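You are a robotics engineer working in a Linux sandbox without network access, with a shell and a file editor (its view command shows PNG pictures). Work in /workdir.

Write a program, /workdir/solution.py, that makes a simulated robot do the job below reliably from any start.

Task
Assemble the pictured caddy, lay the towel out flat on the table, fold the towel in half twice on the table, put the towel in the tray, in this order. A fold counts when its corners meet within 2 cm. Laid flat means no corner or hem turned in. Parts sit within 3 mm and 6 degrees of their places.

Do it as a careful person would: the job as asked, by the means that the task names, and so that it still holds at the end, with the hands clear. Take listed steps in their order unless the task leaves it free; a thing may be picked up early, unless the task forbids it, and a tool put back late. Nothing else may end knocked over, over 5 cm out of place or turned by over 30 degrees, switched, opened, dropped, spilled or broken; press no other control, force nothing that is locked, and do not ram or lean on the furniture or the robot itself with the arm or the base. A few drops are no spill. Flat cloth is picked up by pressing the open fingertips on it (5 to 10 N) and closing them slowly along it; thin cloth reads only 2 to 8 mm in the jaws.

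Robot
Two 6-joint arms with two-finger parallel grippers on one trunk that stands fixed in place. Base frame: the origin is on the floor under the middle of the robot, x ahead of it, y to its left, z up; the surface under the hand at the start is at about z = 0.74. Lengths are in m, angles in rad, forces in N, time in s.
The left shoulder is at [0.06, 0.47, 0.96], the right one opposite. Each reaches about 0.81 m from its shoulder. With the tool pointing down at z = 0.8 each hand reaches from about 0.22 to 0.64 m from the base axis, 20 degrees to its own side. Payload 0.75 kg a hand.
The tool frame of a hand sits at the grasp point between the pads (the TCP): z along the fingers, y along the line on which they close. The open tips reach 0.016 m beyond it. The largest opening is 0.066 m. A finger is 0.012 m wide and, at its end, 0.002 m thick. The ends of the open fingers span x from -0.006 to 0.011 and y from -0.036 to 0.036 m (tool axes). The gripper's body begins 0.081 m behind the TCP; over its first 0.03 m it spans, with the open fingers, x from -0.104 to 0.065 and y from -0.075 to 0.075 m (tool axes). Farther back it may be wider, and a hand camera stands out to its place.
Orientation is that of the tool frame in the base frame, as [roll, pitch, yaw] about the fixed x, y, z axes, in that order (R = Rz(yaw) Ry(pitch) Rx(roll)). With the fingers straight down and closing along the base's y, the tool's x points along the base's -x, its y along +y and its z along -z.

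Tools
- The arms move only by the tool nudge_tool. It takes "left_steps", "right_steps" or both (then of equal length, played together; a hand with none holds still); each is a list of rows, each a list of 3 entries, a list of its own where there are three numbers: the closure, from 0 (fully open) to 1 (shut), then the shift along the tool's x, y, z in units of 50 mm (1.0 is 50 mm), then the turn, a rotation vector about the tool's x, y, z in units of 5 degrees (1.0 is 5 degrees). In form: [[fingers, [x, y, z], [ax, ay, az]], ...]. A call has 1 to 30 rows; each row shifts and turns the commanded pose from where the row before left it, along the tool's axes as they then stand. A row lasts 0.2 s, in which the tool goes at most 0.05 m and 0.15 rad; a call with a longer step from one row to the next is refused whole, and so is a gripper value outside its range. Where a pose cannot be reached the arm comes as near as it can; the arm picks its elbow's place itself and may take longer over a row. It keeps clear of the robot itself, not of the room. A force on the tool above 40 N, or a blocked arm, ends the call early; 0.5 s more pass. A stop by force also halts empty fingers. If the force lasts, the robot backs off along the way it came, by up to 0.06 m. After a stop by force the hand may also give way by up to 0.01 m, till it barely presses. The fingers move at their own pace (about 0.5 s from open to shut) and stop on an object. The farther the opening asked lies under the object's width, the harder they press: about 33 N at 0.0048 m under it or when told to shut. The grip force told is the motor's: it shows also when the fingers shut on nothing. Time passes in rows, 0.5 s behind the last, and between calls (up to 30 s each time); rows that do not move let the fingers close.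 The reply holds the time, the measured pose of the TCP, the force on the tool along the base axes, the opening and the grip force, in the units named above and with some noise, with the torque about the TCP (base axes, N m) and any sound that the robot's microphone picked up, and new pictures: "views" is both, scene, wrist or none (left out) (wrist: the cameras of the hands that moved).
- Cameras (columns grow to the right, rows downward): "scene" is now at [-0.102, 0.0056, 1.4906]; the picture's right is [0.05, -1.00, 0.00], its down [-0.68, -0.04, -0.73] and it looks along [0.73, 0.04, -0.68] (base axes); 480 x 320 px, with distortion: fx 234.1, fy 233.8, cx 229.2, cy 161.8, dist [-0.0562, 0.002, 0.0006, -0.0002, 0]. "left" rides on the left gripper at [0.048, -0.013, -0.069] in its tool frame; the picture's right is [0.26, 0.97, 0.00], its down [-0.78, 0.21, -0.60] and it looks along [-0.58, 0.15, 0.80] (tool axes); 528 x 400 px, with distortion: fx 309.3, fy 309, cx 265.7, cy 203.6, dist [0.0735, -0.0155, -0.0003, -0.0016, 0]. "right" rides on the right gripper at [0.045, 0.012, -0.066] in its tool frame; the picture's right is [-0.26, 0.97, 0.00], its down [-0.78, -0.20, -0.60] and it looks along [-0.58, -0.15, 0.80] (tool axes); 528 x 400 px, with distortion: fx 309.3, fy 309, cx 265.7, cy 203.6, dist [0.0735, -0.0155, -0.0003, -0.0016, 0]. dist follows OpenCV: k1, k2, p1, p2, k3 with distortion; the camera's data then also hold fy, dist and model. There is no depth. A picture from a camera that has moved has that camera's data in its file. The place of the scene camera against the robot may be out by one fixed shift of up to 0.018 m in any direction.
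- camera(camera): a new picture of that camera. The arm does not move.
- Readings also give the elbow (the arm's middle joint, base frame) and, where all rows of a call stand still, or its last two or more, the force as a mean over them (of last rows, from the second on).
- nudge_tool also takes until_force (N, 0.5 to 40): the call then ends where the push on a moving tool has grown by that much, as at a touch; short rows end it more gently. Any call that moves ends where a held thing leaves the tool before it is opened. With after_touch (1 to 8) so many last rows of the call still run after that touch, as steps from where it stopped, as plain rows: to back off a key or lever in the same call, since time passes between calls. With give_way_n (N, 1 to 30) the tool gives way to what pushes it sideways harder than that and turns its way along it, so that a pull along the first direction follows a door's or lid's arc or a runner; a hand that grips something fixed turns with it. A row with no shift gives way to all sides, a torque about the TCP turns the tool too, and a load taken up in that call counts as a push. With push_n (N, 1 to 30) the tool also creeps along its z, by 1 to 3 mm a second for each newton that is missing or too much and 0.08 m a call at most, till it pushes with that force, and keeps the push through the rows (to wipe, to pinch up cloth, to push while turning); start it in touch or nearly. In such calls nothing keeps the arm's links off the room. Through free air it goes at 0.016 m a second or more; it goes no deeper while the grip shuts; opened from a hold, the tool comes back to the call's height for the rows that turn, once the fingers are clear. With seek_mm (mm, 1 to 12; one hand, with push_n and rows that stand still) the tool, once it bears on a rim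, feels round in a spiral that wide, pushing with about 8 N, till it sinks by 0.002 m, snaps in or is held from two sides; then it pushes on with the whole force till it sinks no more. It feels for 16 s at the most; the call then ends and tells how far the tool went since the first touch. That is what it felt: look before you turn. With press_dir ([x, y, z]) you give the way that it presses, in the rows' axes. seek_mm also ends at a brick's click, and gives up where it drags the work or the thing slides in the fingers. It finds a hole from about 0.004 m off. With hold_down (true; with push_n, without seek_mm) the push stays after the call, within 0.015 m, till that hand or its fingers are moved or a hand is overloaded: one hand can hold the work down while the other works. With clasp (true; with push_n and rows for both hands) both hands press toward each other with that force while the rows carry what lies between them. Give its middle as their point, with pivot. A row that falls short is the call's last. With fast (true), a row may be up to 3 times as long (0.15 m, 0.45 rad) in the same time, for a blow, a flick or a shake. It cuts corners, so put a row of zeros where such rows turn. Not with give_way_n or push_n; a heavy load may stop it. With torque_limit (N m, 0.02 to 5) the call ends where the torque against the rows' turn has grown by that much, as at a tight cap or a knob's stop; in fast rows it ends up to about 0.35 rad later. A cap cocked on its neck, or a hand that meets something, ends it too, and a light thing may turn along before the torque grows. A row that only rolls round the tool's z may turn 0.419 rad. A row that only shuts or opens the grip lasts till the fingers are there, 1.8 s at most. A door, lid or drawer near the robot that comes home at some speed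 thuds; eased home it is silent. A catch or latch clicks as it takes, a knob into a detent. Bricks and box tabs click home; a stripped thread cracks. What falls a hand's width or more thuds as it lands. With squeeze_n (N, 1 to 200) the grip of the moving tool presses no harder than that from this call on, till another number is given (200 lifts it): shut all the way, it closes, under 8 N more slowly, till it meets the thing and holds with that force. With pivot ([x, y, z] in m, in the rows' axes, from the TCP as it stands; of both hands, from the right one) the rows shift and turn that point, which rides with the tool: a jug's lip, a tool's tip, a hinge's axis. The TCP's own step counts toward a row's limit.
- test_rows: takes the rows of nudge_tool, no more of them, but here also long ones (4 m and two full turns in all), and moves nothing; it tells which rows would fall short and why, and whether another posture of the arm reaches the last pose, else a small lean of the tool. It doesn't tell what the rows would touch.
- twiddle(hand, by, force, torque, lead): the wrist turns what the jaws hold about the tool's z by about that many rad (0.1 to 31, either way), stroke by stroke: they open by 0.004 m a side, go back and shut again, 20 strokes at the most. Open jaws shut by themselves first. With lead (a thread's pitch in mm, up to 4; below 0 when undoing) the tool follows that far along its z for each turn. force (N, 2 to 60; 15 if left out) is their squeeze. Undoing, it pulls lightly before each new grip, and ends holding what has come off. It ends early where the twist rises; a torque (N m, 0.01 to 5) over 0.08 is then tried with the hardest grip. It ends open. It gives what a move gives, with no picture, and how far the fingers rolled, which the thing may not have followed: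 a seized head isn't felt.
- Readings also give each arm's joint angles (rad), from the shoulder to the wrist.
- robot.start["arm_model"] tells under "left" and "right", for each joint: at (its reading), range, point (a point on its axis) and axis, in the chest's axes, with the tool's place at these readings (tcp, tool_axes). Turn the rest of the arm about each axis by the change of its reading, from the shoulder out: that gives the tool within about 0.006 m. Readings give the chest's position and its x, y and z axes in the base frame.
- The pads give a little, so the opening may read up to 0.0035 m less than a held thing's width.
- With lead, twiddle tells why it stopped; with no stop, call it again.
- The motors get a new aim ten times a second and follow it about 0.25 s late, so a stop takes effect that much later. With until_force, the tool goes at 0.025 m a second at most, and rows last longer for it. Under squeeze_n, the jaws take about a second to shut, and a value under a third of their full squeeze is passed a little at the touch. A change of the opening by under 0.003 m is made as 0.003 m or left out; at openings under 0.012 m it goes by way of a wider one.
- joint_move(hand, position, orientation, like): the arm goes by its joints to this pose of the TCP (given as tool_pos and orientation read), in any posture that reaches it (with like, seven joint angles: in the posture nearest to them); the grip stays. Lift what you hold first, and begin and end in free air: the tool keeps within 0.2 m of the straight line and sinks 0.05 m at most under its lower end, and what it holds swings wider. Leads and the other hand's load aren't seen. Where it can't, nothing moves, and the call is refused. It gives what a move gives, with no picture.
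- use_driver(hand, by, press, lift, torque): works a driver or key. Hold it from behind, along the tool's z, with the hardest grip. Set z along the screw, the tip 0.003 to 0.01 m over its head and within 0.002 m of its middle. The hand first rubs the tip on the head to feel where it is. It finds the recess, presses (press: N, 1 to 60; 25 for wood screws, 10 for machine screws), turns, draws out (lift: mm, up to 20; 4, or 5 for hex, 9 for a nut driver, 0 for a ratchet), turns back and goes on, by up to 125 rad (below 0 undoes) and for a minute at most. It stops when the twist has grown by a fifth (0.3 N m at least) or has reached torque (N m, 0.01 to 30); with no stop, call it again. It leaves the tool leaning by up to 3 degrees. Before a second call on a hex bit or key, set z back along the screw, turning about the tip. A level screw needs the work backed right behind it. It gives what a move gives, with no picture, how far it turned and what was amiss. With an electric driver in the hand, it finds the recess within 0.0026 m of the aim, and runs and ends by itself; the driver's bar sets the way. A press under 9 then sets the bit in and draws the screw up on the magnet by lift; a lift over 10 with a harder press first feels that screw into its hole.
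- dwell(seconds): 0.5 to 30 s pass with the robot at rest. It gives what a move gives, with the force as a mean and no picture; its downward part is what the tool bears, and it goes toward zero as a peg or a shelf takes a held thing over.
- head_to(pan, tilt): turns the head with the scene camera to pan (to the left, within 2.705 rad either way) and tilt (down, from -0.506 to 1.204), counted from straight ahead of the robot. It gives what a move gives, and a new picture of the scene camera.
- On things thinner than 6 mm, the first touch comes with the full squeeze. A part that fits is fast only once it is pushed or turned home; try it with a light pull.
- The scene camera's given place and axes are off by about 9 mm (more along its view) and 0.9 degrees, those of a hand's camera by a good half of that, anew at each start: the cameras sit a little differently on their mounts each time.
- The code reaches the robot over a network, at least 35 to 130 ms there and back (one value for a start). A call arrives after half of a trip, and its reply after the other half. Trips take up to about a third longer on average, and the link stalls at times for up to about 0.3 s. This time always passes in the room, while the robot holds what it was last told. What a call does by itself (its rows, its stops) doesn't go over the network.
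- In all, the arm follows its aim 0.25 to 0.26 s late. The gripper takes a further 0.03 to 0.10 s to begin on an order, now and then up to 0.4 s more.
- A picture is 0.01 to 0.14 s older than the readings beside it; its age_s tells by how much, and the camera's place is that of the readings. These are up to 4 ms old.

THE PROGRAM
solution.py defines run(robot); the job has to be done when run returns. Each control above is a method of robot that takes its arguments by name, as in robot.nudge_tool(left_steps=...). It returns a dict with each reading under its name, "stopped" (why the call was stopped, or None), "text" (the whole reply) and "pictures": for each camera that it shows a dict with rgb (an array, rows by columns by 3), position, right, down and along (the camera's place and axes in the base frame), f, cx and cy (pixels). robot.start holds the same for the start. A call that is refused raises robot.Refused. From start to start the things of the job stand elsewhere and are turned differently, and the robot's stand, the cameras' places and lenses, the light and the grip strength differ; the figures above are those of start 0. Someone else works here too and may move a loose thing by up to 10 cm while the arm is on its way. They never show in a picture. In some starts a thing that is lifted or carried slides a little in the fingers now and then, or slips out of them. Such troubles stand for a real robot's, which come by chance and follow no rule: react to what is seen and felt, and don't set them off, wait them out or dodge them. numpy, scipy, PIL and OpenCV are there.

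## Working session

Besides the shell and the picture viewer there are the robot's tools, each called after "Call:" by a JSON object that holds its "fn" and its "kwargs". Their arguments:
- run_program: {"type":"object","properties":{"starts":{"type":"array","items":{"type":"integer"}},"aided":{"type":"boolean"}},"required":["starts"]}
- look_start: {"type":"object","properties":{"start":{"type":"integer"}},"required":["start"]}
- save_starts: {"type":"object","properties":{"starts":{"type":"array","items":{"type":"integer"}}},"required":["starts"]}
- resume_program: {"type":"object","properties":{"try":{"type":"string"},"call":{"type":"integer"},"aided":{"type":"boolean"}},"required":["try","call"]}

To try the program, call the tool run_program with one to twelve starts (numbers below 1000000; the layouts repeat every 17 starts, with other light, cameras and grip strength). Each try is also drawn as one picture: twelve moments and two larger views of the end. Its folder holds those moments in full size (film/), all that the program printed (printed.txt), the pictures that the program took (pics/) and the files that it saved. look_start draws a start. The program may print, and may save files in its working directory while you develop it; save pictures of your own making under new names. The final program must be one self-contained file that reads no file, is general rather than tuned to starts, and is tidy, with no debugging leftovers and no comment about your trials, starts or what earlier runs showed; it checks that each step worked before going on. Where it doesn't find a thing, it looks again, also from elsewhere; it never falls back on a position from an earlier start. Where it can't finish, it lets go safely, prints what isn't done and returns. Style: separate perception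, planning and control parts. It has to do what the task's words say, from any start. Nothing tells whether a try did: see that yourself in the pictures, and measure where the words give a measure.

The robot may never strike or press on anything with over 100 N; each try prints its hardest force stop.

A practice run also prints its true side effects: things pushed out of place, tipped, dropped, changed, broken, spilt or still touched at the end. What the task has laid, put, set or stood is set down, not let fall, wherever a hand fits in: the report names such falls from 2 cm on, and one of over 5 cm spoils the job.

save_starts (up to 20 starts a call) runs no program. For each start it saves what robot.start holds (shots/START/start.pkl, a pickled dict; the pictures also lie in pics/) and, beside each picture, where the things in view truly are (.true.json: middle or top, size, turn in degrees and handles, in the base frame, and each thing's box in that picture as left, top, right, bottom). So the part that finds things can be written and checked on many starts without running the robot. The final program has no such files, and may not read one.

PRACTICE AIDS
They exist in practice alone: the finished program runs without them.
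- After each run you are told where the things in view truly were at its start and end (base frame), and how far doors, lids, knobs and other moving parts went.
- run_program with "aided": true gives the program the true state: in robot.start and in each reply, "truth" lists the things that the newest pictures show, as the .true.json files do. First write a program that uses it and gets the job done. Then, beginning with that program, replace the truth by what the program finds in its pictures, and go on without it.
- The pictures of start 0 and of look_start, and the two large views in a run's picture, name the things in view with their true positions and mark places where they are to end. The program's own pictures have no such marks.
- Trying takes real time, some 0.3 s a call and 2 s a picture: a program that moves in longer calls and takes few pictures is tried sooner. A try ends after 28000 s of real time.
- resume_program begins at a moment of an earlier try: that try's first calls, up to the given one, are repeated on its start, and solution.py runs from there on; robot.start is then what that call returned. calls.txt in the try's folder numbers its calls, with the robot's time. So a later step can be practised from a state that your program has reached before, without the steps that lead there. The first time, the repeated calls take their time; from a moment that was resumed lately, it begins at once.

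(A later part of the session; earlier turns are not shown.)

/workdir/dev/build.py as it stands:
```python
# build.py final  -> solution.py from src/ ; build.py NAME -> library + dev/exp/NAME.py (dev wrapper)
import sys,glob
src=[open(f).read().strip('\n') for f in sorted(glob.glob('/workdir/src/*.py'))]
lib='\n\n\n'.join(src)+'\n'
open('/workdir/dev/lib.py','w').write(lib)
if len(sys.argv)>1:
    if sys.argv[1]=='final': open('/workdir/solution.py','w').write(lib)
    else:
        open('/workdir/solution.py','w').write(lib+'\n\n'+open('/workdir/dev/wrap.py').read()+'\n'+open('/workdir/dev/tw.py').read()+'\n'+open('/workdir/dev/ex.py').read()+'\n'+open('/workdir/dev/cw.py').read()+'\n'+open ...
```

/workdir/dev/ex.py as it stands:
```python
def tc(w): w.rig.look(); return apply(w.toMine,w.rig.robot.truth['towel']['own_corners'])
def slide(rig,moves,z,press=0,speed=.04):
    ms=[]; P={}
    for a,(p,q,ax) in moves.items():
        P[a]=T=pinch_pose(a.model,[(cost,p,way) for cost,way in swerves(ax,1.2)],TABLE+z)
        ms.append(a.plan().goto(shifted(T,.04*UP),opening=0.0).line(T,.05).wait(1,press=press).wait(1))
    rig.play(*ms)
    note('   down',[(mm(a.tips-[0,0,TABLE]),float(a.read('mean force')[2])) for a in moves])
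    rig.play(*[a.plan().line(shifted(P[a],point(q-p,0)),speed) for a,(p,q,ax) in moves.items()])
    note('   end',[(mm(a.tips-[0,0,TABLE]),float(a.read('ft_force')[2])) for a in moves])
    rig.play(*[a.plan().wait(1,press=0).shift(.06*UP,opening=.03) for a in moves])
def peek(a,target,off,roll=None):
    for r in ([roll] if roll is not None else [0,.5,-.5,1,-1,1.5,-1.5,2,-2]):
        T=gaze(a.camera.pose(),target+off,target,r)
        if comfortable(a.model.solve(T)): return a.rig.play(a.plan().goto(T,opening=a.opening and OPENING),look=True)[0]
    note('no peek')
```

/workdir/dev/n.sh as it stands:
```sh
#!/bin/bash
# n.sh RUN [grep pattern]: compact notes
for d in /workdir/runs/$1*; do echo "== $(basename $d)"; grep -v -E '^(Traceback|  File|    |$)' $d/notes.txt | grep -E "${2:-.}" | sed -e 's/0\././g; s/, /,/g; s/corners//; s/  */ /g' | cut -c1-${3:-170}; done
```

```bash
cd /workdir; cat dev/tw.py; cat dev/wrap.py; sh dev/n.sh 054 'FLAT|sheet' 200 | head -80
```

```text
def truec(): return apply(W.toMine,W.rig.robot.truth['towel']['own_corners']) if 'towel' in W.rig.robot.truth else np.zeros((4,3))
def _pinched(r,rig,poses,bite):
    rig.look(); c=truec()
    for a,T in poses.items():
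        a.look(); d=c-a.tips; k=np.linalg.norm(d,axis=1).argmin()
        note('  pinch #',rig.robot.n,a.side[0],mm(bite[:2]),'at',mm(fingertips(T)[:2]),'ax',round(np.degrees(bearing(T[:3,1]))),'lean',round(np.degrees(np.arccos(min(1,-T[2,2])))),'w',a.width,'c',k,mm(d[k]),[mm(x) for j,x in enumerate(d) if j!=k and length(x)<.06])
after(globals(),'pinch',_pinched)
after(Sheet,'__init__',lambda r,s,o:o.area>.03 and s.flaw<.035 and note('  sheet',mm(s.sides),'yaw',round(np.degrees(s.yaw)),'flaw',mm(s.flaw),'blunt',mm([t.bluntness for t in s.tips]),'ang',[round(np.degrees(t.angle)) for t in s.tips],'area',round(o.area/TOWEL_LENGTH/TOWEL_WIDTH,2)))
after(Hem,'__init__',lambda r,s,o,y:s.length>.3 and note('  hem',mm(s.length),'wav',mm(s.waviness),[round(np.degrees(t.angle)) for t in s.tips],s.neat,'area',round(o.area/TOWEL_LENGTH/TOWEL_WIDTH,2)))
after(globals(),'uppermost_peak',lambda r,*a:note('  left peak on top #',W.rig.robot.n,r))
after(TowelHands,'survey',lambda r,s:corners(W,'survey',False))
after(Spreading,'trail',lambda r,s,*a:(corners(W,'trail',False),r and note('  tail',mm(s.lane.local(r[0].place)),'dist',mm(length(r[0].place-s.left.tips[:2])),'angle',round(np.degrees(r[0].angle)))))
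after(Spreading,'lay_diagonal',lambda r,s,m:corners(W,'diagonal',False))
after(Spreading,'upper_peak',lambda r,s,o:note('  peak',mm(r.place),round(np.degrees(r.angle))))
after(Spreading,'free_corner',lambda r,s,o:note('  free',mm(r[0].place),round(np.degrees(r[0].angle)),round(r[0].roughness*1000,1)))
def report(f): note('RETRY #',W.rig.robot.n,f,'<-',' '.join(x.name for x in traceback.extract_tb(f.__traceback__) if x.name!='new'))
after(Spreading,'fling_flat',lambda r,s,x:note('MOVE fling',mm(x)))
after(Spreading,'turn_hem_in',lambda r,s,x:note('MOVE turn',mm(x)))
_so=smooth_out
def smooth_out(rig,arms,out):
    corners(W,'  before wipe'); note('   tips',[mm(a.tips-[0,0,TABLE]) for a in arms]); _so(rig,arms,out)
def spread(tag):
    c=truec(); D=np.linalg.norm(c[:,None]-c[None],axis=2); note(tag,'#',W.rig.robot.n,'t',round(W.rig.reading['t']),pairs(),W.rig.robot.truth.get('towel',{}).get('lies_open'))
after(TowelHands,'slide_corner',lambda r,s,a,c:note('MOVE slide',a.side,mm(s.lane.local(c))))
after(Spreading,'fetch',lambda r,s,o:note('MOVE fetch'))
after(Spreading,'hang',lambda r,s,t:note('  hang',mm([r,s.span]),s.left.read('ft_force').round().tolist()))
after(globals(),'far_corners',lambda r,o,g,y:note('  far #',W.rig.robot.n,mm(r),'guess',mm(g),'true',mm(truec()[:,:2])))
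after(globals(),'left_out',lambda r,v,o,t:note('  left_out #',W.rig.robot.n,r))
after(Folding,'turn_strip',lambda r,s,sh:r and (spread('DONE turn_strip'),note('  strip',mm([s.lane.local(c) for c in r.corners]))))
after(Folding,'turn_round',lambda r,s,*a:note('MOVE drag',round(np.degrees(a[2]))))
after(Workplace,'follow_tray',lambda r,s,v:(s.tray is not getattr(s,'old',s.tray) and note('TRAY MOVED',s.tray.place,s.old.place),setattr(s,'old',s.tray)))
after(Folding,'advance',lambda r,s,sh,step,size:spread('DONE '+step.__name__))
def pairs():
    c=truec(); return {f'{i}{j}':mm([length(c[i,:2]-c[j,:2]),length(c[i]-c[j])]) for i in range(4) for j in range(i) if length(c[i]-c[j])<.12}
after(Folding,'move_tray',lambda r,s,g,tol:note('  tray at #',W.rig.robot.n,mm(s.place.tray.place),round(s.place.tray.yaw,2),'goal',mm(g[:3,3]),round(bearing(g[:3,0]),2),'true',(t:=W.rig.robot.truth.get('tray') or W.rig.robot.truth.get('towel tray')) and (mm(apply(W.toMine,t.get('centre') or t['top'])),t.get('yaw'))))
def _dog(r,s,near,inward):
    c=truec(); k=np.linalg.norm(c[:,:2]-r[0],axis=1).argmin(); note('  EAR #',W.rig.robot.n,'c',k,'gap',mm(r[1]),'true in',mm((c[k,:2]-r[0])@heading(inward)[:2]),'z',mm(c[k,2]-TABLE),'at',mm(r[0]))
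after(Outline,'dog_ear',_dog)
after(globals(),'iron',lambda r,rig,a,*x:note('MOVE iron',a.side))
after(Folding,'turn_packet',lambda r,s,sh:(spread('DONE turn_packet'),note('  packet',mm(r.corners),round(r.axis,2))))
def closeups(s,arm,places,tag):
    try:
        for p in places: s.look_down(arm,[p]); note('  closeup #',W.rig.robot.n,tag)
    except Failure as e: note('no closeup',e)
    W.rest(arm)
def inward(sh,idx,by=.03): return [sh.corners[i]+by*1.4*unit(sh.corners.mean(0)-sh.corners[i]) for i in idx]
def _tray(r,s,sh):
    W.rest(*s.arms); corners(W,'tray'); spread('TRAY'); note('  local',mm(apply(inverse(W.tray.pose()),truec())))
after(Folding,'put_in_tray',_tray)
import pickle, time, traceback, os
np.set_printoptions(precision=4,suppress=True,linewidth=200)
def note(*a):
    with open('notes.txt','a') as f: print(*a,file=f)
LIMIT=[1e9,1e9]; T0=time.time()
class Log:
    def __init__(s,robot):
        s.r=robot; s.Refused=robot.Refused; s.start=robot.start; s.n=0; s.truth={}; s.f=open('log.pkl','wb'); s.put('start',{},robot.start)
    def put(s,n,k,r):
        pickle.dump((n,k,r),s.f); s.f.flush()
        for t in r.get('truth',[]): s.truth[t['name']]=t
    def __getattr__(s,n):
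        def f(**k):
            t=time.time(); r=getattr(s.r,n)(**k); r['wall']=time.time()-t; s.n+=1; s.put(n,k,r)
            if r.get('t',0)>LIMIT[0] or time.time()-T0>LIMIT[1]: raise RuntimeError('time limit')
            if r.get('stopped'): note('  stop #',s.n,r['stopped'][:70])
            return r
        return f
def guarded(fn):
    def run(robot):
        cv2.setNumThreads(1); t=time.time()
        try: fn(Log(robot))
        except Exception as e: note(traceback.format_exc()); print('EXC',repr(e)[:100])
        note('wall',round(time.time()-t),'cpu',round(time.process_time()))
    return run
def unknowns_of(rig): return rig.left.model.unknowns+rig.right.model.unknowns+[rig.camera.mount]
def save_state(w,key):
    rig=w.rig; pickle.dump(([u.value for u in unknowns_of(rig)],[b.pose() for b in (w.tray,w.near_edge,w.left_edge)],w.toMine,rig.camera.seat,rig.camera.wood),open(key,'wb'))
def load_state(w,key):
    rig=w.rig; vals,poses,w.toMine,rig.camera.seat,rig.camera.wood=pickle.load(open(key,'rb'))
    for u,v in zip(unknowns_of(rig),vals): u.value[:]=v
    w.tray,w.near_edge,w.left_edge=[Body(s,p) for s,p in zip((TRAY,TABLE_EDGE,TABLE_EDGE),poses)]
def setup(robot,fresh=False):
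    global W
    num=os.getcwd().split('start')[-1]; key='/workdir/dev/cache/h%s.pkl'%num; k0='/workdir/dev/cache/start_%s.pkl'%num; now=robot.start
    if now['t']>0: robot.start=pickle.load(open(k0,'rb'))
    else: pickle.dump(now,open(k0,'wb'))
    rig=Rig(robot); W=w=Workplace(rig); rig.reading.update(now); w.number=int(num)
    for a in (rig.left,rig.right): a.opening=0. if a.read('gripper_force')>3 or a.width<.001 else min(a.width+.0003,OPENING)
    if os.path.exists(key) and not fresh:
        if now['t']==0: rig.aim_head(); w.rest(rig.left,rig.right)
        load_state(w,key); w.leaflet=Body(LEAFLET,pickle.load(open(key+'l','rb'))) if os.path.exists(key+'l') else spot_leaflet(rig.look())
    else:
        w.calibrate(); note('cal',[round(b.support,2) for b in (w.tray,w.near_edge,w.left_edge)])
        R=rot_z(w.near_edge.yaw-np.pi); w.toMine=np.eye(4); t=robot.truth.get('tray') or robot.truth.get('towel tray')
        if t: w.toMine=pose(R,w.tray.place-R@point(t.get('centre') or t['top'],TABLE))
        save_state(w,key); pickle.dump(w.leaflet.pose(),open(key+'l','wb'))
    return rig,w
def corners(w,tag='',look=True):
    if 'towel' not in w.rig.robot.truth: return note(tag,'#',w.rig.robot.n)
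    if look: w.rig.look()
    t=w.rig.robot.truth['towel']; c=apply(w.toMine,t['own_corners'])
    note(tag,'#',w.rig.robot.n,'t',round(w.rig.reading['t']),((c-[0,0,TABLE])*1000).round().astype(int).tolist(),'open',t.get('lies_open'),'top',t['top_z'])
    return c
def after(owner,name,fn):
    old=owner[name] if isinstance(owner,dict) else getattr(owner,name)
    def new(*a,**k):
        r=old(*a,**k); fn(r,*a,**k); return r
    if isinstance(owner,dict): owner[name]=new
    else: setattr(owner,name,new)
mm=lambda x:np.round(np.array(x)*1000).astype(int).tolist()
== 054_start0
 sheet [442,318,468,325] yaw -3 flaw 23 blunt [8,4,6,6] ang [86,122,99,94] area .95
== 054_start1
== 054_start10
 sheet [450,317,472,321] yaw -4 flaw 11 blunt [6,12,5,6] ang [93,63,96,86] area .97
 sheet [464,315,468,327] yaw -3 flaw 10 blunt [4,1,5,4] ang [100,124,91,91] area .99
FLAT # 98 t 229 {} .96
 sheet [464,315,468,327] yaw -3 flaw 10 blunt [4,1,5,4] ang [100,124,91,91] area .99
 sheet [464,315,468,327] yaw -3 flaw 10 blunt [4,1,5,4] ang [100,124,91,91] area .99
 sheet [478,160,468,157] yaw 3 flaw 11 blunt [13,5,7,6] ang [67,89,103,93] area .49
DONE fold_sheet # 121 t 288 {'10': [32,36],'32': [9,9]} .49
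 closeup # 122 fold_sheet
 closeup # 123 fold_sheet
 sheet [157,470,122,471] yaw 0 flaw 23 blunt [4,4,6,12] ang [96,125,112,64] area .45
 sheet [165,466,129,473] yaw -1 flaw 22 blunt [4,4,2,11] ang [92,128,110,65] area .47
 sheet [177,239,173,220] yaw -17 flaw 10 blunt [4,4,5,8] ang [109,96,96,77] area .26
 sheet [247,185,219,161] yaw 6 flaw 9 blunt [5,5,4,7] ang [98,90,95,85] area .26
== 054_start15
== 054_start16
 sheet [447,332,480,340] yaw 0 flaw 28 blunt [4,4,4,5] ang [96,92,98,101] area .98
 sheet [446,333,479,342] yaw -2 flaw 30 blunt [7,3,5,6] ang [79,100,87,123] area .97
== 054_start2
== 054_start22
== 054_start26
 sheet [467,329,473,334] yaw -4 flaw 7 blunt [4,3,5,5] ang [89,89,87,100] area 1.02
FLAT # 197 t 496 {} .99
 sheet [467,329,473,334] yaw -4 flaw 7 blunt [4,3,5,5] ang [89,89,87,100] area 1.02
 sheet [467,329,473,334] yaw -4 flaw 7 blunt [4,3,5,5] ang [89,89,87,100] area 1.02
 sheet [477,158,473,173] yaw 2 flaw 7 blunt [5,4,7,2] ang [86,94,85,91] area .51
DONE fold_sheet # 223 t 560 {'10': [4,6],'32': [8,10]} .51
 closeup # 224 fold_sheet
 closeup # 225 fold_sheet
 sheet [170,476,165,472] yaw 17 flaw 9 blunt [4,4,7,7] ang [98,91,93,86] area .51
 sheet [170,483,166,470] yaw 3 flaw 10 blunt [6,3,8,9] ang [92,91,87,81] area .52
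 sheet [173,241,168,241] yaw -4 flaw 6 blunt [5,6,6,7] ang [86,86,84,88] area .27
== 054_start3
 sheet [468,320,471,335] yaw -3 flaw 10 blunt [4,4,5,5] ang [93,90,92,95] area 1.0
FLAT # 64 t 154 {} .98
 sheet [468,320,471,335] yaw -3 flaw 10 blunt [4,4,5,5] ang [93,90,92,95] area 1.0
 sheet [468,320,471,335] yaw -3 flaw 10 blunt [4,4,5,5] ang [93,90,92,95] area 1.0
 sheet [480,168,469,167] yaw 4 flaw 4 blunt [5,3,4,3] ang [92,89,99,90] area .51
DONE fold_sheet # 92 t 223 {'10': [25,28],'32': [7,17]} .51
 closeup # 93 fold_sheet
 closeup # 94 fold_sheet
 sheet [170,239,169,230] yaw 2 flaw 6 blunt [4,3,6,4] ang [85,95,95,90] area .25
 sheet [245,177,228,165] yaw 8 flaw 9 blunt [6,5,8,6] ang [89,96,94,79] area .25
== 054_start4
== 054_start6
 sheet [459,334,475,306] yaw -3 flaw 24 blunt [5,5,4,4] ang [88,94,94,94] area .98
 sheet [454,329,475,323] yaw 1 flaw 6 blunt [5,6,5,5] ang [92,85,92,95] area .99
FLAT # 94 t 205 {} .97
 sheet [454,329,475,323] yaw 1 flaw 6 blunt [5,6,5,5] ang [92,85,92,95] area .99
 sheet [454,329,475,323] yaw 1 flaw 6 blunt [5,6,5,5] ang [92,85,92,95] area .99
RETRY # 108 a move ended early: stopped in row 10 (right hand): the held thing left the tool; the commanded pose is now the measured one <- _advance fold_sheet fold carry_both carry play
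DONE fold_sheet # 119 t 278 {'10': [65,65],'30': [71,71],'31': [57,57]} .32
== 054_start8
 sheet [466,342,436,325] yaw 1 flaw 34 blunt [2,8,5,5] ang [102,87,128,85] area 1.0
 sheet [466,312,475,327] yaw -4 flaw 13 blunt [4,5,6,4] ang [92,106,97,96] area 1.01
FLAT # 95 t 230 {} .98
 sheet [466,312,475,327] yaw -4 flaw 13 blunt [4,5,6,4] ang [92,106,97,96] area 1.01
 sheet [466,312,475,327] yaw -4 flaw 13 blunt [4,5,6,4] ang [92,106,97,96] area 1.01
RETRY # 102 a move ended early: stopped in row 9 (right hand): the force on the tool passed its limit at 40 N (the readings are from after the stop); the commanded pose is now the measured one <- _adv
 sheet [469,315,475,325] yaw -4 flaw 13 blunt [5,5,5,4] ang [90,109,100,93] area 1.01
DONE fold_sheet # 111 t 273 {} .98
 sheet [486,148,473,148] yaw -4 flaw 7 blunt [10,3,6,6] ang [75,91,92,88] area .48
DONE fold_sheet # 131 t 324 {'10': [34,50],'32': [32,48]} .49
 closeup # 132 fold_sheet
 closeup # 133 fold_sheet
 sheet [159,477,155,478] yaw 4 flaw 12 blunt [5,5,4,8] ang [99,94,108,80] area .48
 sheet [166,462,151,457] yaw 1 flaw 8 blunt [4,6,7,8] ang [96,102,91,82] area .48
 sheet [169,441,152,441] yaw 0 flaw 24 blunt [1,5,4,8] ang [105,110,110,78] area .46
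```

```bash
cd /workdir; python3 dev/build.py w11 && python3 -c "import solution"
```

```text
(no output)
```

Call:
{"fn": "run_program", "kwargs": {"starts": [0,1,2,3,4,6,8,10,15,16,22,26], "aided": true}}

```text
start 0: the program ran to its end; ended at 1086 s after 452 calls; force stops 1, the hardest at 41 N; side effects: tea towel is still touched; picture: runs/062_start0/film.png
truly, at the start (base frame, m): sink caddy middle [0.32, -0.445, 0.751], turned -92.0 degrees; soap grid middle [0.445, -0.431, 0.758], turned -84.0 degrees; brush cup middle [0.457, -0.567, 0.773], turned 96.0 degrees; olive soap middle [0.575, -0.41, 0.76], turned -93.0 degrees; pot brush middle [0.642, -0.639, 0.756], turned 52.0 degrees; towel middle [0.507, 0.237, 0.761], its own corners [[0.552, 0.225, 0.741], [0.433, 0.115, 0.752], [0.53, 0.194, 0.797], [0.53, 0.418, 0.741]], 25% lying open; table top [0.645, -0.41, 0.74], turned 90.0 degrees; towel tray top [0.474, -0.194, 0.744], turned -96.0 degrees; tray middle [0.474, -0.194, 0.754], turned -96.0 degrees; yellow soap board middle [0.496, -0.469, 0.744], turned -84.0 degrees
truly, at the end (base frame, m): sink caddy middle [0.32, -0.445, 0.751], turned -92.0 degrees; soap grid middle [0.445, -0.431, 0.758], turned -84.0 degrees; pot brush middle [0.642, -0.639, 0.756], turned 52.0 degrees; towel middle [0.437, 0.207, 0.75], its own corners [[0.287, 0.445, 0.741], [0.504, 0.424, 0.799], [0.503, -0.011, 0.795], [0.325, 0.009, 0.742]], 76% lying open; towel tray top [0.474, -0.194, 0.744], turned -96.0 degrees; tray middle [0.474, -0.194, 0.754], turned -96.0 degrees; caddy leaflet middle [0.801, -0.294, 0.873], turned -101.0 degrees
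EXC RuntimeError('time limit')

start 1: the program ran to its end; ended at 1097 s after 479 calls; force stops 4, the hardest at 40 N; side effects: tea towel is still touched; picture: runs/062_start1/film.png
truly, at the start (base frame, m): sink caddy middle [0.382, -0.482, 0.751], turned 73.0 degrees; soap grid middle [0.548, -0.432, 0.758], turned -6.0 degrees; brush cup middle [0.506, -0.5, 0.773], turned -93.0 degrees; olive soap middle [0.642, -0.377, 0.76], turned 99.0 degrees; pot brush middle [0.578, -0.516, 0.79], turned 177.0 degrees; towel middle [0.515, 0.301, 0.762], its own corners [[0.542, 0.238, 0.745], [0.424, 0.237, 0.741], [0.56, 0.283, 0.781], [0.676, 0.394, 0.741]], 25% lying open; table top [0.695, -0.36, 0.74], turned 90.0 degrees; towel tray top [0.542, -0.145, 0.744], turned -77.0 degrees; tray middle [0.542, -0.145, 0.754], turned -77.0 degrees; yellow soap board middle [0.556, -0.445, 0.744], turned -93.0 degrees
truly, at the end (base frame, m): sink caddy middle [0.382, -0.482, 0.751], turned 73.0 degrees; soap grid middle [0.548, -0.432, 0.758], turned -6.0 degrees; brush cup middle [0.506, -0.5, 0.773], turned -93.0 degrees; olive soap middle [0.642, -0.377, 0.76], turned 99.0 degrees; pot brush middle [0.578, -0.516, 0.79], turned 177.0 degrees; towel middle [0.499, 0.278, 0.783], its own corners [[0.471, 0.186, 0.742], [0.336, 0.289, 0.741], [0.444, 0.201, 0.744], [0.537, 0.273, 0.92]], 20% lying open; table top [0.695, -0.36, 0.74], turned 90.0 degrees; towel tray top [0.542, -0.145, 0.744], turned -77.0 degrees
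EXC RuntimeError('time limit')

start 2: the program ran to its end; ended at 1073 s after 441 calls; force stops 1, the hardest at 40 N; side effects: tea towel is still touched; picture: runs/062_start2/film.png
truly, at the start (base frame, m): sink caddy middle [0.326, -0.555, 0.751], turned 109.0 degrees; soap grid middle [0.405, -0.396, 0.754], turned 16.0 degrees; brush cup middle [0.578, -0.541, 0.773], turned -121.0 degrees; olive soap middle [0.581, -0.392, 0.76], turned -74.0 degrees; pot brush middle [0.642, -0.472, 0.776], turned -90.0 degrees; towel middle [0.513, 0.254, 0.763], its own corners [[0.561, 0.186, 0.749], [0.472, 0.136, 0.742], [0.566, 0.244, 0.769], [0.57, 0.442, 0.741]], 24% lying open; table top [0.645, -0.41, 0.74], turned 90.0 degrees; towel tray top [0.425, -0.187, 0.744], turned -89.0 degrees; tray middle [0.425, -0.187, 0.754], turned -89.0 degrees; yellow soap board middle [0.505, -0.465, 0.744], turned -90.0 degrees
truly, at the end (base frame, m): sink caddy middle [0.326, -0.555, 0.751], turned 109.0 degrees; brush cup middle [0.578, -0.541, 0.773], turned -121.0 degrees; olive soap middle [0.581, -0.392, 0.76], turned -74.0 degrees; pot brush middle [0.642, -0.472, 0.776], turned -90.0 degrees; towel middle [0.478, 0.162, 0.753], its own corners [[0.489, -0.075, 0.769], [0.315, 0.064, 0.745], [0.525, 0.413, 0.837], [0.381, 0.249, 0.754]], 45% lying open; table top [0.645, -0.41, 0.74], turned 90.0 degrees; tray middle [0.425, -0.187, 0.754], turned -89.0 degrees
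EXC RuntimeError('time limit')

start 3: the program ran to its end; ended at 1170 s after 486 calls; force stops 1, the hardest at 42 N; side effects: tea towel is still touched; picture: runs/062_start3/film.png
truly, at the start (base frame, m): sink caddy middle [0.319, -0.424, 0.751], turned -62.0 degrees; soap grid middle [0.44, -0.306, 0.758], turned 89.0 degrees; brush cup middle [0.454, -0.474, 0.77], turned -71.0 degrees; olive soap middle [0.566, -0.333, 0.76], turned -179.0 degrees; pot brush middle [0.552, -0.405, 0.79], turned 113.0 degrees; towel middle [0.513, 0.357, 0.765], its own corners [[0.578, 0.318, 0.742], [0.455, 0.25, 0.769], [0.497, 0.309, 0.809], [0.583, 0.545, 0.741]], 24% lying open; table top [0.645, -0.31, 0.74], turned 90.0 degrees; towel tray top [0.469, -0.088, 0.744], turned -106.0 degrees; tray middle [0.469, -0.088, 0.754], turned -106.0 degrees; yellow soap board middle [0.505, -0.365, 0.744], turned -90.0 degrees
truly, at the end (base frame, m): sink caddy middle [0.319, -0.424, 0.751], turned -62.0 degrees; soap grid middle [0.44, -0.306, 0.758], turned 89.0 degrees; brush cup middle [0.454, -0.474, 0.77], turned -71.0 degrees; olive soap middle [0.566, -0.333, 0.76], turned -179.0 degrees; pot brush middle [0.552, -0.405, 0.79], turned 113.0 degrees; towel middle [0.401, 0.317, 0.744], its own corners [[0.494, 0.536, 0.741], [0.326, 0.551, 0.741], [0.323, 0.091, 0.741], [0.487, 0.121, 0.743]], 68% lying open; table top [0.645, -0.31, 0.74], turned 90.0 degrees; towel tray top [0.459, -0.083, 0.744], turned -102.0 degrees; tray middle [0.459, -0.083, 0.754], turned -102.0 degrees
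EXC RuntimeError('time limit')

start 4: the program ran to its end; ended at 1098 s after 464 calls; force stops 2, the hardest at 42 N; side effects: tea towel is still touched; picture: runs/062_start4/film.png
truly, at the start (base frame, m): sink caddy middle [0.333, -0.363, 0.751], turned 102.0 degrees; soap grid middle [0.458, -0.322, 0.758], turned -90.0 degrees; brush cup middle [0.45, -0.456, 0.773], turned -23.0 degrees; olive soap middle [0.586, -0.308, 0.76], turned -123.0 degrees; pot brush middle [0.528, -0.546, 0.756], turned -11.0 degrees; towel middle [0.501, 0.383, 0.759], its own corners [[0.552, 0.311, 0.741], [0.409, 0.309, 0.741], [0.432, 0.451, 0.741], [0.635, 0.516, 0.741]], 30% lying open; table top [0.645, -0.31, 0.74], turned 90.0 degrees; towel tray top [0.431, -0.082, 0.744], turned -83.0 degrees; tray middle [0.431, -0.082, 0.754], turned -83.0 degrees
truly, at the end (base frame, m): sink caddy middle [0.333, -0.363, 0.751], turned 102.0 degrees; soap grid middle [0.458, -0.322, 0.758], turned -90.0 degrees; brush cup middle [0.45, -0.456, 0.773], turned -23.0 degrees; olive soap middle [0.586, -0.308, 0.76], turned -123.0 degrees; towel middle [0.363, 0.323, 0.939], its own corners [[0.382, 0.559, 1.107], [0.357, 0.544, 0.779], [0.336, 0.092, 0.782], [0.349, 0.119, 1.079]], 5% lying open; table top [0.645, -0.31, 0.74], turned 90.0 degrees; towel tray top [0.431, -0.082, 0.744], turned -83.0 degrees; tray middle [0.431, -0.082, 0.754], turned -83.0 degrees
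EXC RuntimeError('time limit')

start 6: the program ran to its end; ended at 1074 s after 477 calls; force stops 2, the hardest at 43 N; side effects: tea towel is still touched; picture: runs/062_start6/film.png
truly, at the start (base frame, m): sink caddy middle [0.317, -0.466, 0.751], turned -81.0 degrees; soap grid middle [0.451, -0.403, 0.758], turned 10.0 degrees; brush cup middle [0.429, -0.564, 0.773], turned -163.0 degrees; olive soap middle [0.596, -0.431, 0.76], turned -149.0 degrees; pot brush middle [0.595, -0.518, 0.79], turned -54.0 degrees; towel middle [0.482, 0.268, 0.76], its own corners [[0.519, 0.209, 0.76], [0.406, 0.174, 0.741], [0.479, 0.34, 0.772], [0.621, 0.394, 0.741]], 26% lying open; table top [0.645, -0.41, 0.74], turned 90.0 degrees; towel tray top [0.472, -0.21, 0.744], turned -91.0 degrees; tray middle [0.472, -0.21, 0.754], turned -91.0 degrees; yellow soap board middle [0.513, -0.478, 0.744], turned -92.0 degrees
truly, at the end (base frame, m): sink caddy middle [0.317, -0.466, 0.751], turned -81.0 degrees; brush cup middle [0.429, -0.564, 0.773], turned -163.0 degrees; olive soap middle [0.596, -0.431, 0.76], turned -149.0 degrees; pot brush middle [0.595, -0.518, 0.79], turned -54.0 degrees; towel middle [0.44, 0.226, 0.744], its own corners [[0.34, -0.003, 0.747], [0.502, 0.016, 0.742], [0.508, 0.46, 0.743], [0.334, 0.459, 0.741]], 65% lying open; table top [0.645, -0.41, 0.74], turned 90.0 degrees; tray middle [0.472, -0.21, 0.754], turned -91.0 degrees
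EXC RuntimeError('time limit')

start 8: the program ran to its end; ended at 1078 s after 431 calls; force stops 2, the hardest at 46 N; side effects: none; picture: runs/062_start8/film.png
truly, at the start (base frame, m): sink caddy middle [0.325, -0.493, 0.751], turned -61.0 degrees; soap grid middle [0.505, -0.4, 0.758], turned -91.0 degrees; brush cup middle [0.461, -0.481, 0.773], turned -91.0 degrees; olive soap middle [0.598, -0.413, 0.76], turned -176.0 degrees; pot brush middle [0.555, -0.483, 0.79], turned -91.0 degrees; towel middle [0.501, 0.326, 0.759], its own corners [[0.527, 0.235, 0.741], [0.399, 0.288, 0.774], [0.463, 0.361, 0.747], [0.683, 0.432, 0.741]], 28% lying open; table top [0.645, -0.36, 0.74], turned 90.0 degrees; towel tray top [0.476, -0.14, 0.744], turned -80.0 degrees; tray middle [0.476, -0.14, 0.754], turned -80.0 degrees; yellow soap board middle [0.509, -0.424, 0.744], turned -91.0 degrees
truly, at the end (base frame, m): sink caddy middle [0.325, -0.493, 0.751], turned -61.0 degrees; soap grid middle [0.505, -0.4, 0.758], turned -91.0 degrees; brush cup middle [0.461, -0.481, 0.773], turned -91.0 degrees; towel middle [0.421, 0.269, 0.744], its own corners [[0.566, 0.517, 0.741], [0.273, 0.483, 0.744], [0.292, 0.034, 0.741], [0.56, 0.059, 0.759]], 86% lying open; towel tray top [0.476, -0.14, 0.744], turned -80.0 degrees; tray middle [0.476, -0.14, 0.754], turned -80.0 degrees
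EXC RuntimeError('time limit')

start 10: the program ran to its end; ended at 1127 s after 454 calls; force stops 0; side effects: none; picture: runs/062_start10/film.png
truly, at the start (base frame, m): sink caddy middle [0.361, -0.5, 0.751], turned -94.0 degrees; soap grid middle [0.534, -0.374, 0.758], turned -95.0 degrees; brush cup middle [0.526, -0.475, 0.773], turned -95.0 degrees; olive soap middle [0.652, -0.403, 0.76], turned -71.0 degrees; pot brush middle [0.596, -0.495, 0.79], turned 159.0 degrees; towel middle [0.462, 0.334, 0.762], its own corners [[0.503, 0.273, 0.765], [0.393, 0.239, 0.741], [0.53, 0.329, 0.795], [0.546, 0.431, 0.744]], 23% lying open; table top [0.695, -0.36, 0.74], turned 90.0 degrees; towel tray top [0.532, -0.178, 0.744], turned -91.0 degrees; tray middle [0.532, -0.178, 0.754], turned -91.0 degrees; yellow soap board middle [0.577, -0.421, 0.744], turned -95.0 degrees
truly, at the end (base frame, m): sink caddy middle [0.361, -0.5, 0.751], turned -94.0 degrees; soap grid middle [0.534, -0.374, 0.758], turned -95.0 degrees; brush cup middle [0.526, -0.475, 0.773], turned -95.0 degrees; olive soap middle [0.652, -0.403, 0.76], turned -71.0 degrees; pot brush middle [0.596, -0.495, 0.79], turned 159.0 degrees; towel middle [0.45, 0.262, 0.758], its own corners [[0.454, 0.168, 0.741], [0.678, 0.27, 0.742], [0.457, 0.226, 0.746], [0.327, 0.235, 0.751]], 29% lying open; table top [0.695, -0.36, 0.74], turned 90.0 degrees; towel tray top [0.532, -0.178, 0.744], turned -91.0 degrees; tray middle [0.532, -0.178, 0.754], turned -91.0 degrees
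EXC RuntimeError('time limit')

start 15: the program ran to its end; ended at 1168 s after 488 calls; force stops 1, the hardest at 44 N; side effects: none; picture: runs/062_start15/film.png
truly, at the start (base frame, m): sink caddy middle [0.328, -0.628, 0.751], turned -84.0 degrees; soap grid middle [0.471, -0.533, 0.758], turned -93.0 degrees; brush cup middle [0.521, -0.626, 0.773], turned 86.0 degrees; olive soap middle [0.569, -0.514, 0.76], turned 24.0 degrees; pot brush middle [0.597, -0.631, 0.79], turned 121.0 degrees; towel middle [0.404, 0.172, 0.762], its own corners [[0.449, 0.093, 0.744], [0.325, 0.09, 0.741], [0.436, 0.14, 0.768], [0.531, 0.296, 0.741]], 24% lying open; table top [0.645, -0.51, 0.74], turned 90.0 degrees; towel tray top [0.503, -0.298, 0.744], turned -98.0 degrees; tray middle [0.503, -0.298, 0.754], turned -98.0 degrees; yellow soap board middle [0.516, -0.579, 0.744], turned -93.0 degrees
truly, at the end (base frame, m): sink caddy middle [0.328, -0.628, 0.751], turned -84.0 degrees; soap grid middle [0.471, -0.533, 0.758], turned -93.0 degrees; brush cup middle [0.521, -0.626, 0.773], turned 86.0 degrees; towel middle [0.436, 0.123, 0.745], its own corners [[0.267, -0.094, 0.741], [0.482, -0.097, 0.761], [0.484, 0.355, 0.746], [0.345, 0.36, 0.752]], 70% lying open; tray middle [0.503, -0.298, 0.754], turned -98.0 degrees
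EXC RuntimeError('time limit')

start 16: the program ran to its end; ended at 1185 s after 474 calls; force stops 0; side effects: tea towel is still touched; picture: runs/062_start16/film.png
truly, at the start (base frame, m): sink caddy middle [0.383, -0.537, 0.751], turned -97.0 degrees; soap grid middle [0.535, -0.481, 0.758], turned 36.0 degrees; brush cup middle [0.552, -0.614, 0.773], turned 35.0 degrees; olive soap middle [0.654, -0.515, 0.759], turned -35.0 degrees; pot brush middle [0.64, -0.608, 0.79], turned -25.0 degrees; towel middle [0.478, 0.214, 0.762], its own corners [[0.519, 0.147, 0.741], [0.429, 0.088, 0.747], [0.497, 0.245, 0.784], [0.517, 0.39, 0.741]], 24% lying open; table top [0.695, -0.46, 0.74], turned 90.0 degrees; towel tray top [0.498, -0.268, 0.744], turned -97.0 degrees; tray middle [0.498, -0.268, 0.754], turned -97.0 degrees; yellow soap board middle [0.56, -0.532, 0.744], turned -84.0 degrees
truly, at the end (base frame, m): sink caddy middle [0.383, -0.537, 0.751], turned -97.0 degrees; olive soap middle [0.654, -0.515, 0.759], turned -35.0 degrees; pot brush middle [0.64, -0.608, 0.79], turned -25.0 degrees; towel middle [0.544, 0.105, 0.743], its own corners [[0.776, 0.021, 0.747], [0.777, 0.022, 0.741], [0.304, 0.04, 0.746], [0.333, 0.049, 0.775]], 49% lying open; table top [0.695, -0.46, 0.74], turned 90.0 degrees; tray middle [0.496, -0.259, 0.754], turned -95.0 degrees
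EXC RuntimeError('time limit')

start 22: the program ran to its end; ended at 1163 s after 455 calls; force stops 0; side effects: tea towel is still touched; picture: runs/062_start22/film.png
truly, at the start (base frame, m): sink caddy middle [0.362, -0.569, 0.751], turned -94.0 degrees; soap grid middle [0.485, -0.484, 0.758], turned 105.0 degrees; brush cup middle [0.55, -0.6, 0.773], turned 82.0 degrees; olive soap middle [0.629, -0.461, 0.76], turned -120.0 degrees; pot brush middle [0.632, -0.548, 0.79], turned 50.0 degrees; towel middle [0.499, 0.232, 0.764], its own corners [[0.541, 0.146, 0.744], [0.433, 0.125, 0.773], [0.521, 0.174, 0.797], [0.569, 0.411, 0.741]], 23% lying open; table top [0.695, -0.46, 0.74], turned 90.0 degrees; towel tray top [0.54, -0.256, 0.744], turned -100.0 degrees; tray middle [0.54, -0.256, 0.754], turned -100.0 degrees
truly, at the end (base frame, m): sink caddy middle [0.362, -0.569, 0.751], turned -94.0 degrees; soap grid middle [0.485, -0.484, 0.758], turned 105.0 degrees; brush cup middle [0.55, -0.6, 0.773], turned 82.0 degrees; olive soap middle [0.629, -0.461, 0.76], turned -120.0 degrees; pot brush middle [0.632, -0.548, 0.79], turned 50.0 degrees; towel middle [0.55, 0.202, 0.774], its own corners [[0.534, -0.03, 0.741], [0.462, 0.042, 0.758], [0.525, 0.278, 0.741], [0.618, 0.364, 0.847]], 31% lying open; table top [0.695, -0.46, 0.74], turned 90.0 degrees; towel tray top [0.535, -0.251, 0.744], turned -99.0 degrees
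EXC RuntimeError('time limit')

start 26: the program ran to its end; ended at 1138 s after 463 calls; force stops 3, the hardest at 48 N; side effects: tea towel is still touched; picture: runs/062_start26/film.png
truly, at the start (base frame, m): sink caddy middle [0.329, -0.448, 0.751], turned -96.0 degrees; soap grid middle [0.435, -0.399, 0.758], turned -9.0 degrees; brush cup middle [0.477, -0.5, 0.773], turned -177.0 degrees; olive soap middle [0.592, -0.353, 0.76], turned 151.0 degrees; pot brush middle [0.684, -0.427, 0.756], turned 66.0 degrees; towel middle [0.465, 0.296, 0.76], its own corners [[0.483, 0.225, 0.741], [0.348, 0.272, 0.744], [0.39, 0.323, 0.762], [0.62, 0.427, 0.741]], 27% lying open; table top [0.645, -0.36, 0.74], turned 90.0 degrees; towel tray top [0.454, -0.139, 0.744], turned -78.0 degrees; tray middle [0.454, -0.139, 0.754], turned -78.0 degrees
truly, at the end (base frame, m): sink caddy middle [0.329, -0.448, 0.751], turned -96.0 degrees; soap grid middle [0.435, -0.399, 0.758], turned -9.0 degrees; brush cup middle [0.477, -0.5, 0.773], turned -177.0 degrees; olive soap middle [0.592, -0.353, 0.76], turned 151.0 degrees; pot brush middle [0.684, -0.427, 0.756], turned 66.0 degrees; towel middle [0.343, 0.257, 1.024], its own corners [[0.341, 0.238, 0.756], [0.316, 0.249, 0.867], [0.341, 0.244, 1.327], [0.401, 0.194, 1.009]], 9% lying open; table top [0.645, -0.36, 0.74], turned 90.0 degrees; towel tray top [0.451, -0.131, 0.744], turned -77.0 degrees
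EXC RuntimeError('time limit')
```

```bash
cd /workdir; sh dev/n.sh 062 'FLAT|DONE|TRAY|END|RETRY|BUG' 190
```

```text
== 062_start0
RETRY # 40 a move ended early: stopped in row 7 (right hand): the held thing left the tool; the commanded pose is now the measured one <- lay_flat take_long_hem lay_diagonal carry_both carry
RETRY # 57 the left arm cannot reach [.58 .23 .78] <- lay_flat take_diagonal take_tip pinch press_down line
FLAT # 181 t 465 {} .99
DONE fold_sheet # 201 t 508 {'10': [3,3],'32': [6,7]} .51
DONE turn_strip # 216 t 561 {'10': [0,2],'32': [7,7]} .49
RETRY # 261 a side of the towel could not be pinched up <- _advance fold_strip fold take_near_side take_side
DONE fold_strip # 268 t 642 {'10': [16,16],'32': [10,10]} .5
RETRY # 271 a move ended early: it fell short <- _advance fold_strip fold take_near_side take_side pinch press_down bear play
DONE fold_strip # 280 t 668 {'10': [15,15],'32': [10,10]} .5
RETRY # 298 a move ended early: stopped in row 3 (left hand): the force on the tool passed its limit at 41 N (the readings are from after the stop) (hand on the other arm); the commanded pos
DONE fold_strip # 307 t 715 {'10': [18,18],'32': [11,11]} .5
RETRY # 307 the towel does not lie as it should <- put_towel_away fold_twice _advance
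RETRY # 379 no corner of the towel was caught <- lay_flat take_diagonal
== 062_start1
RETRY # 380 a place on the towel is out of reach <- lay_flat take_near_side take_side side_pinch edge_pinch pinch_pose
RETRY # 414 a place on the towel is out of reach <- lay_flat take_near_side take_side side_pinch edge_pinch pinch_pose
RETRY # 461 a place on the towel is out of reach <- lay_flat take_long_hem take_tip tip_pinch edge_pinch pinch_pose
== 062_start10
FLAT # 67 t 176 {} .98
DONE fold_sheet # 93 t 237 {'10': [6,12],'32': [4,11]} .5
DONE turn_strip # 118 t 333 {'10': [6,13],'32': [21,22]} .48
RETRY # 153 a side of the towel could not be pinched up <- _advance fold_strip fold take_near_side take_side
DONE fold_strip # 159 t 399 {'10': [9,13],'32': [25,26]} .49
RETRY # 206 a side of the towel could not be pinched up <- _advance fold_strip fold take_near_side take_side
DONE fold_strip # 212 t 492 {'10': [11,15],'32': [25,26]} .5
RETRY # 213 a place on the towel is out of reach <- _advance fold_strip fold take_near_side take_side side_pinch edge_pinch pinch_pose
DONE fold_strip # 218 t 511 {'10': [11,15],'32': [25,26]} .5
RETRY # 218 the towel does not lie as it should <- put_towel_away fold_twice _advance
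RETRY # 353 the towel slipped out of the fingers <- lay_flat hang carry_both carry
RETRY # 442 no corner of the towel was caught <- lay_flat take_diagonal
== 062_start15
RETRY # 62 the towel is not where it was seen <- lay_flat take_diagonal take_tip tip_toward
RETRY # 75 a place on the towel is out of reach <- lay_flat take_diagonal take_tip tip_pinch edge_pinch pinch_pose
RETRY # 274 a move ended early: it fell short <- lay_flat take_near_side take_side pinch press_down bear play
RETRY # 360 a place on the towel is out of reach <- lay_flat take_diagonal take_tip tip_pinch edge_pinch pinch_pose
RETRY # 375 a place on the towel is out of reach <- lay_flat take_diagonal take_tip tip_pinch edge_pinch pinch_pose
RETRY # 387 a place on the towel is out of reach <- lay_flat take_diagonal take_tip tip_pinch edge_pinch pinch_pose
== 062_start16
RETRY # 59 a move ended early: stopped in row 12 (left hand): the held thing left the tool; the commanded pose is now the measured one <- lay_flat fling_flat set_down carry_both carry play
FLAT # 73 t 177 {} .98
DONE fold_sheet # 91 t 221 {'10': [9,10],'32': [3,4]} .5
DONE turn_strip # 116 t 300 {'10': [8,9],'32': [6,6]} .5
DONE fold_strip # 140 t 347 {'10': [9,9],'20': [14,16],'21': [10,11],'30': [14,15],'31': [14,14],'32': [6,6]} .27
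DONE turn_packet # 175 t 453 {'10': [8,8],'20': [14,16],'21': [10,11],'30': [15,16],'31': [14,14],'32': [6,6]} .26
TRAY MOVED [ .4481 -.0231 .74 ] [ .4969 -.2698 .74 ]
TRAY # 203 t 516 {'10': [35,35],'20': [43,43],'21': [14,15],'30': [44,45],'31': [11,13],'32': [5,5]} .27
TRAY MOVED [ .4972 -.2612 .74 ] [ .4481 -.0231 .74 ]
END # 212 t 538 {'10': [34,34],'20': [42,43],'21': [14,14],'30': [42,43],'31': [10,12],'32': [5,5]} .27
FLAT # 393 t 987 {} .99
DONE fold_sheet # 411 t 1034 {'10': [6,11],'32': [21,23]} .53
DONE turn_strip # 448 t 1143 {'10': [2,7],'32': [21,22]} .51
== 062_start2
RETRY # 296 a move ended early: it fell short <- lay_flat take_near_side take_side pinch press_down bear play
== 062_start22
FLAT # 228 t 565 {} 1.0
DONE fold_sheet # 246 t 603 {'10': [6,6],'32': [7,7]} .52
DONE turn_strip # 271 t 682 {'10': [6,6],'32': [4,4]} .48
DONE fold_strip # 294 t 727 {'10': [6,6],'20': [6,7],'21': [1,5],'30': [25,28],'31': [25,28],'32': [23,25]} .27
DONE turn_packet # 340 t 863 {'10': [6,6],'20': [4,5],'21': [2,3],'30': [20,25],'31': [23,27],'32': [21,24]} .27
TRAY MOVED [ .45 -.0317 .74 ] [ .5422 -.2516 .74 ]
TRAY # 370 t 927 {'10': [17,17],'20': [19,19],'21': [4,5],'30': [31,35],'31': [23,27],'32': [18,22]} .26
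TRAY MOVED [ .5359 -.2459 .74 ] [ .45 -.0317 .74 ]
END # 379 t 948 {'10': [18,18],'20': [19,20],'21': [4,5],'30': [31,34],'31': [22,27],'32': [18,21]} .26
TRAY MOVED [ .5518 -.2483 .74 ] [ .5359 -.2459 .74 ]
TRAY MOVED [ .5354 -.2457 .74 ] [ .5518 -.2483 .74 ]
TRAY MOVED [ .5525 -.2482 .74 ] [ .5354 -.2457 .74 ]
== 062_start26
FLAT # 81 t 198 {} .97
DONE fold_sheet # 102 t 245 {'10': [14,18],'32': [15,15]} .49
DONE turn_strip # 116 t 311 {'10': [11,15],'32': [14,14]} .49
DONE fold_strip # 138 t 356 {'10': [13,15],'20': [13,16],'21': [17,24],'30': [4,10],'31': [14,22],'32': [9,9]} .26
DONE turn_packet # 173 t 460 {'10': [16,17],'20': [11,12],'21': [26,28],'30': [2,4],'31': [17,20],'32': [10,10]} .26
TRAY MOVED [ .4156 -.0151 .74 ] [ .4645 -.1359 .74 ]
TRAY # 218 t 545 {'10': [9,12],'20': [38,38],'21': [41,42],'30': [4,5],'31': [6,11],'32': [42,42]} .28
TRAY MOVED [ .4612 -.1285 .74 ] [ .4156 -.0151 .74 ]
END # 227 t 565 {'10': [8,11],'20': [38,38],'21': [41,42],'30': [4,4],'31': [6,11],'32': [42,42]} .28
FLAT # 346 t 860 {} 1.0
DONE fold_sheet # 370 t 906 {'10': [6,9],'32': [6,7]} .5
DONE turn_strip # 395 t 996 {'10': [6,8],'32': [4,5]} .51
RETRY # 441 the towel's far side did not come within reach <- _advance fold_strip fold
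DONE fold_strip # 447 t 1096 {'10': [10,11],'20': [74,74],'21': [64,64]} .3
RETRY # 447 the towel does not lie as it should <- put_towel_away fold_twice _advance
== 062_start3
FLAT # 127 t 303 {} .99
DONE fold_sheet # 150 t 349 {'10': [4,11],'32': [8,10]} .51
DONE turn_strip # 165 t 422 {'10': [5,9],'32': [9,10]} .47
DONE fold_strip # 189 t 470 {'10': [5,6],'20': [5,6],'21': [3,3],'30': [11,15],'31': [6,9],'32': [8,10]} .26
DONE turn_packet # 225 t 578 {'10': [10,10],'20': [5,6],'21': [6,6],'30': [13,13],'31': [3,4],'32': [8,8]} .24
TRAY MOVED [ .4262 -.0077 .74 ] [ .4819 -.0849 .74 ]
TRAY # 268 t 658 {'10': [11,12],'20': [13,14],'21': [5,5],'30': [14,17],'31': [7,8],'32': [2,4]} .26
TRAY MOVED [ .4727 -.0792 .74 ] [ .4262 -.0077 .74 ]
END # 278 t 678 {'10': [11,11],'20': [11,12],'21': [4,5],'30': [13,16],'31': [6,7],'32': [2,4]} .26
RETRY # 329 the towel's upper peak did not come within reach <- lay_flat take_long_hem
RETRY # 476 a place on the towel is out of reach <- lay_flat take_near_side take_side side_pinch edge_pinch pinch_pose
== 062_start4
RETRY # 157 a move ended early: it fell short <- lay_flat take_near_side take_side pinch press_down bear play
== 062_start6
RETRY # 318 a move ended early: stopped in row 9 (right hand): the force on the tool passed its limit at 40 N (the readings are from after the stop); the commanded pose is now the measured o
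== 062_start8
RETRY # 40 a place on the towel is out of reach <- lay_flat take_long_hem take_tip tip_pinch edge_pinch pinch_pose
FLAT # 237 t 581 {} .96
DONE fold_sheet # 255 t 624 {'10': [10,10],'32': [3,4]} .51
DONE turn_strip # 270 t 687 {'10': [6,6],'32': [6,7]} .5
RETRY # 289 the towel's far side did not come within reach <- _advance fold_strip fold
DONE fold_strip # 296 t 750 {'10': [6,6],'20': [34,34],'21': [31,31],'30': [52,52],'31': [48,48],'32': [19,19]} .28
RETRY # 296 the towel does not lie as it should <- put_towel_away fold_twice _advance
```

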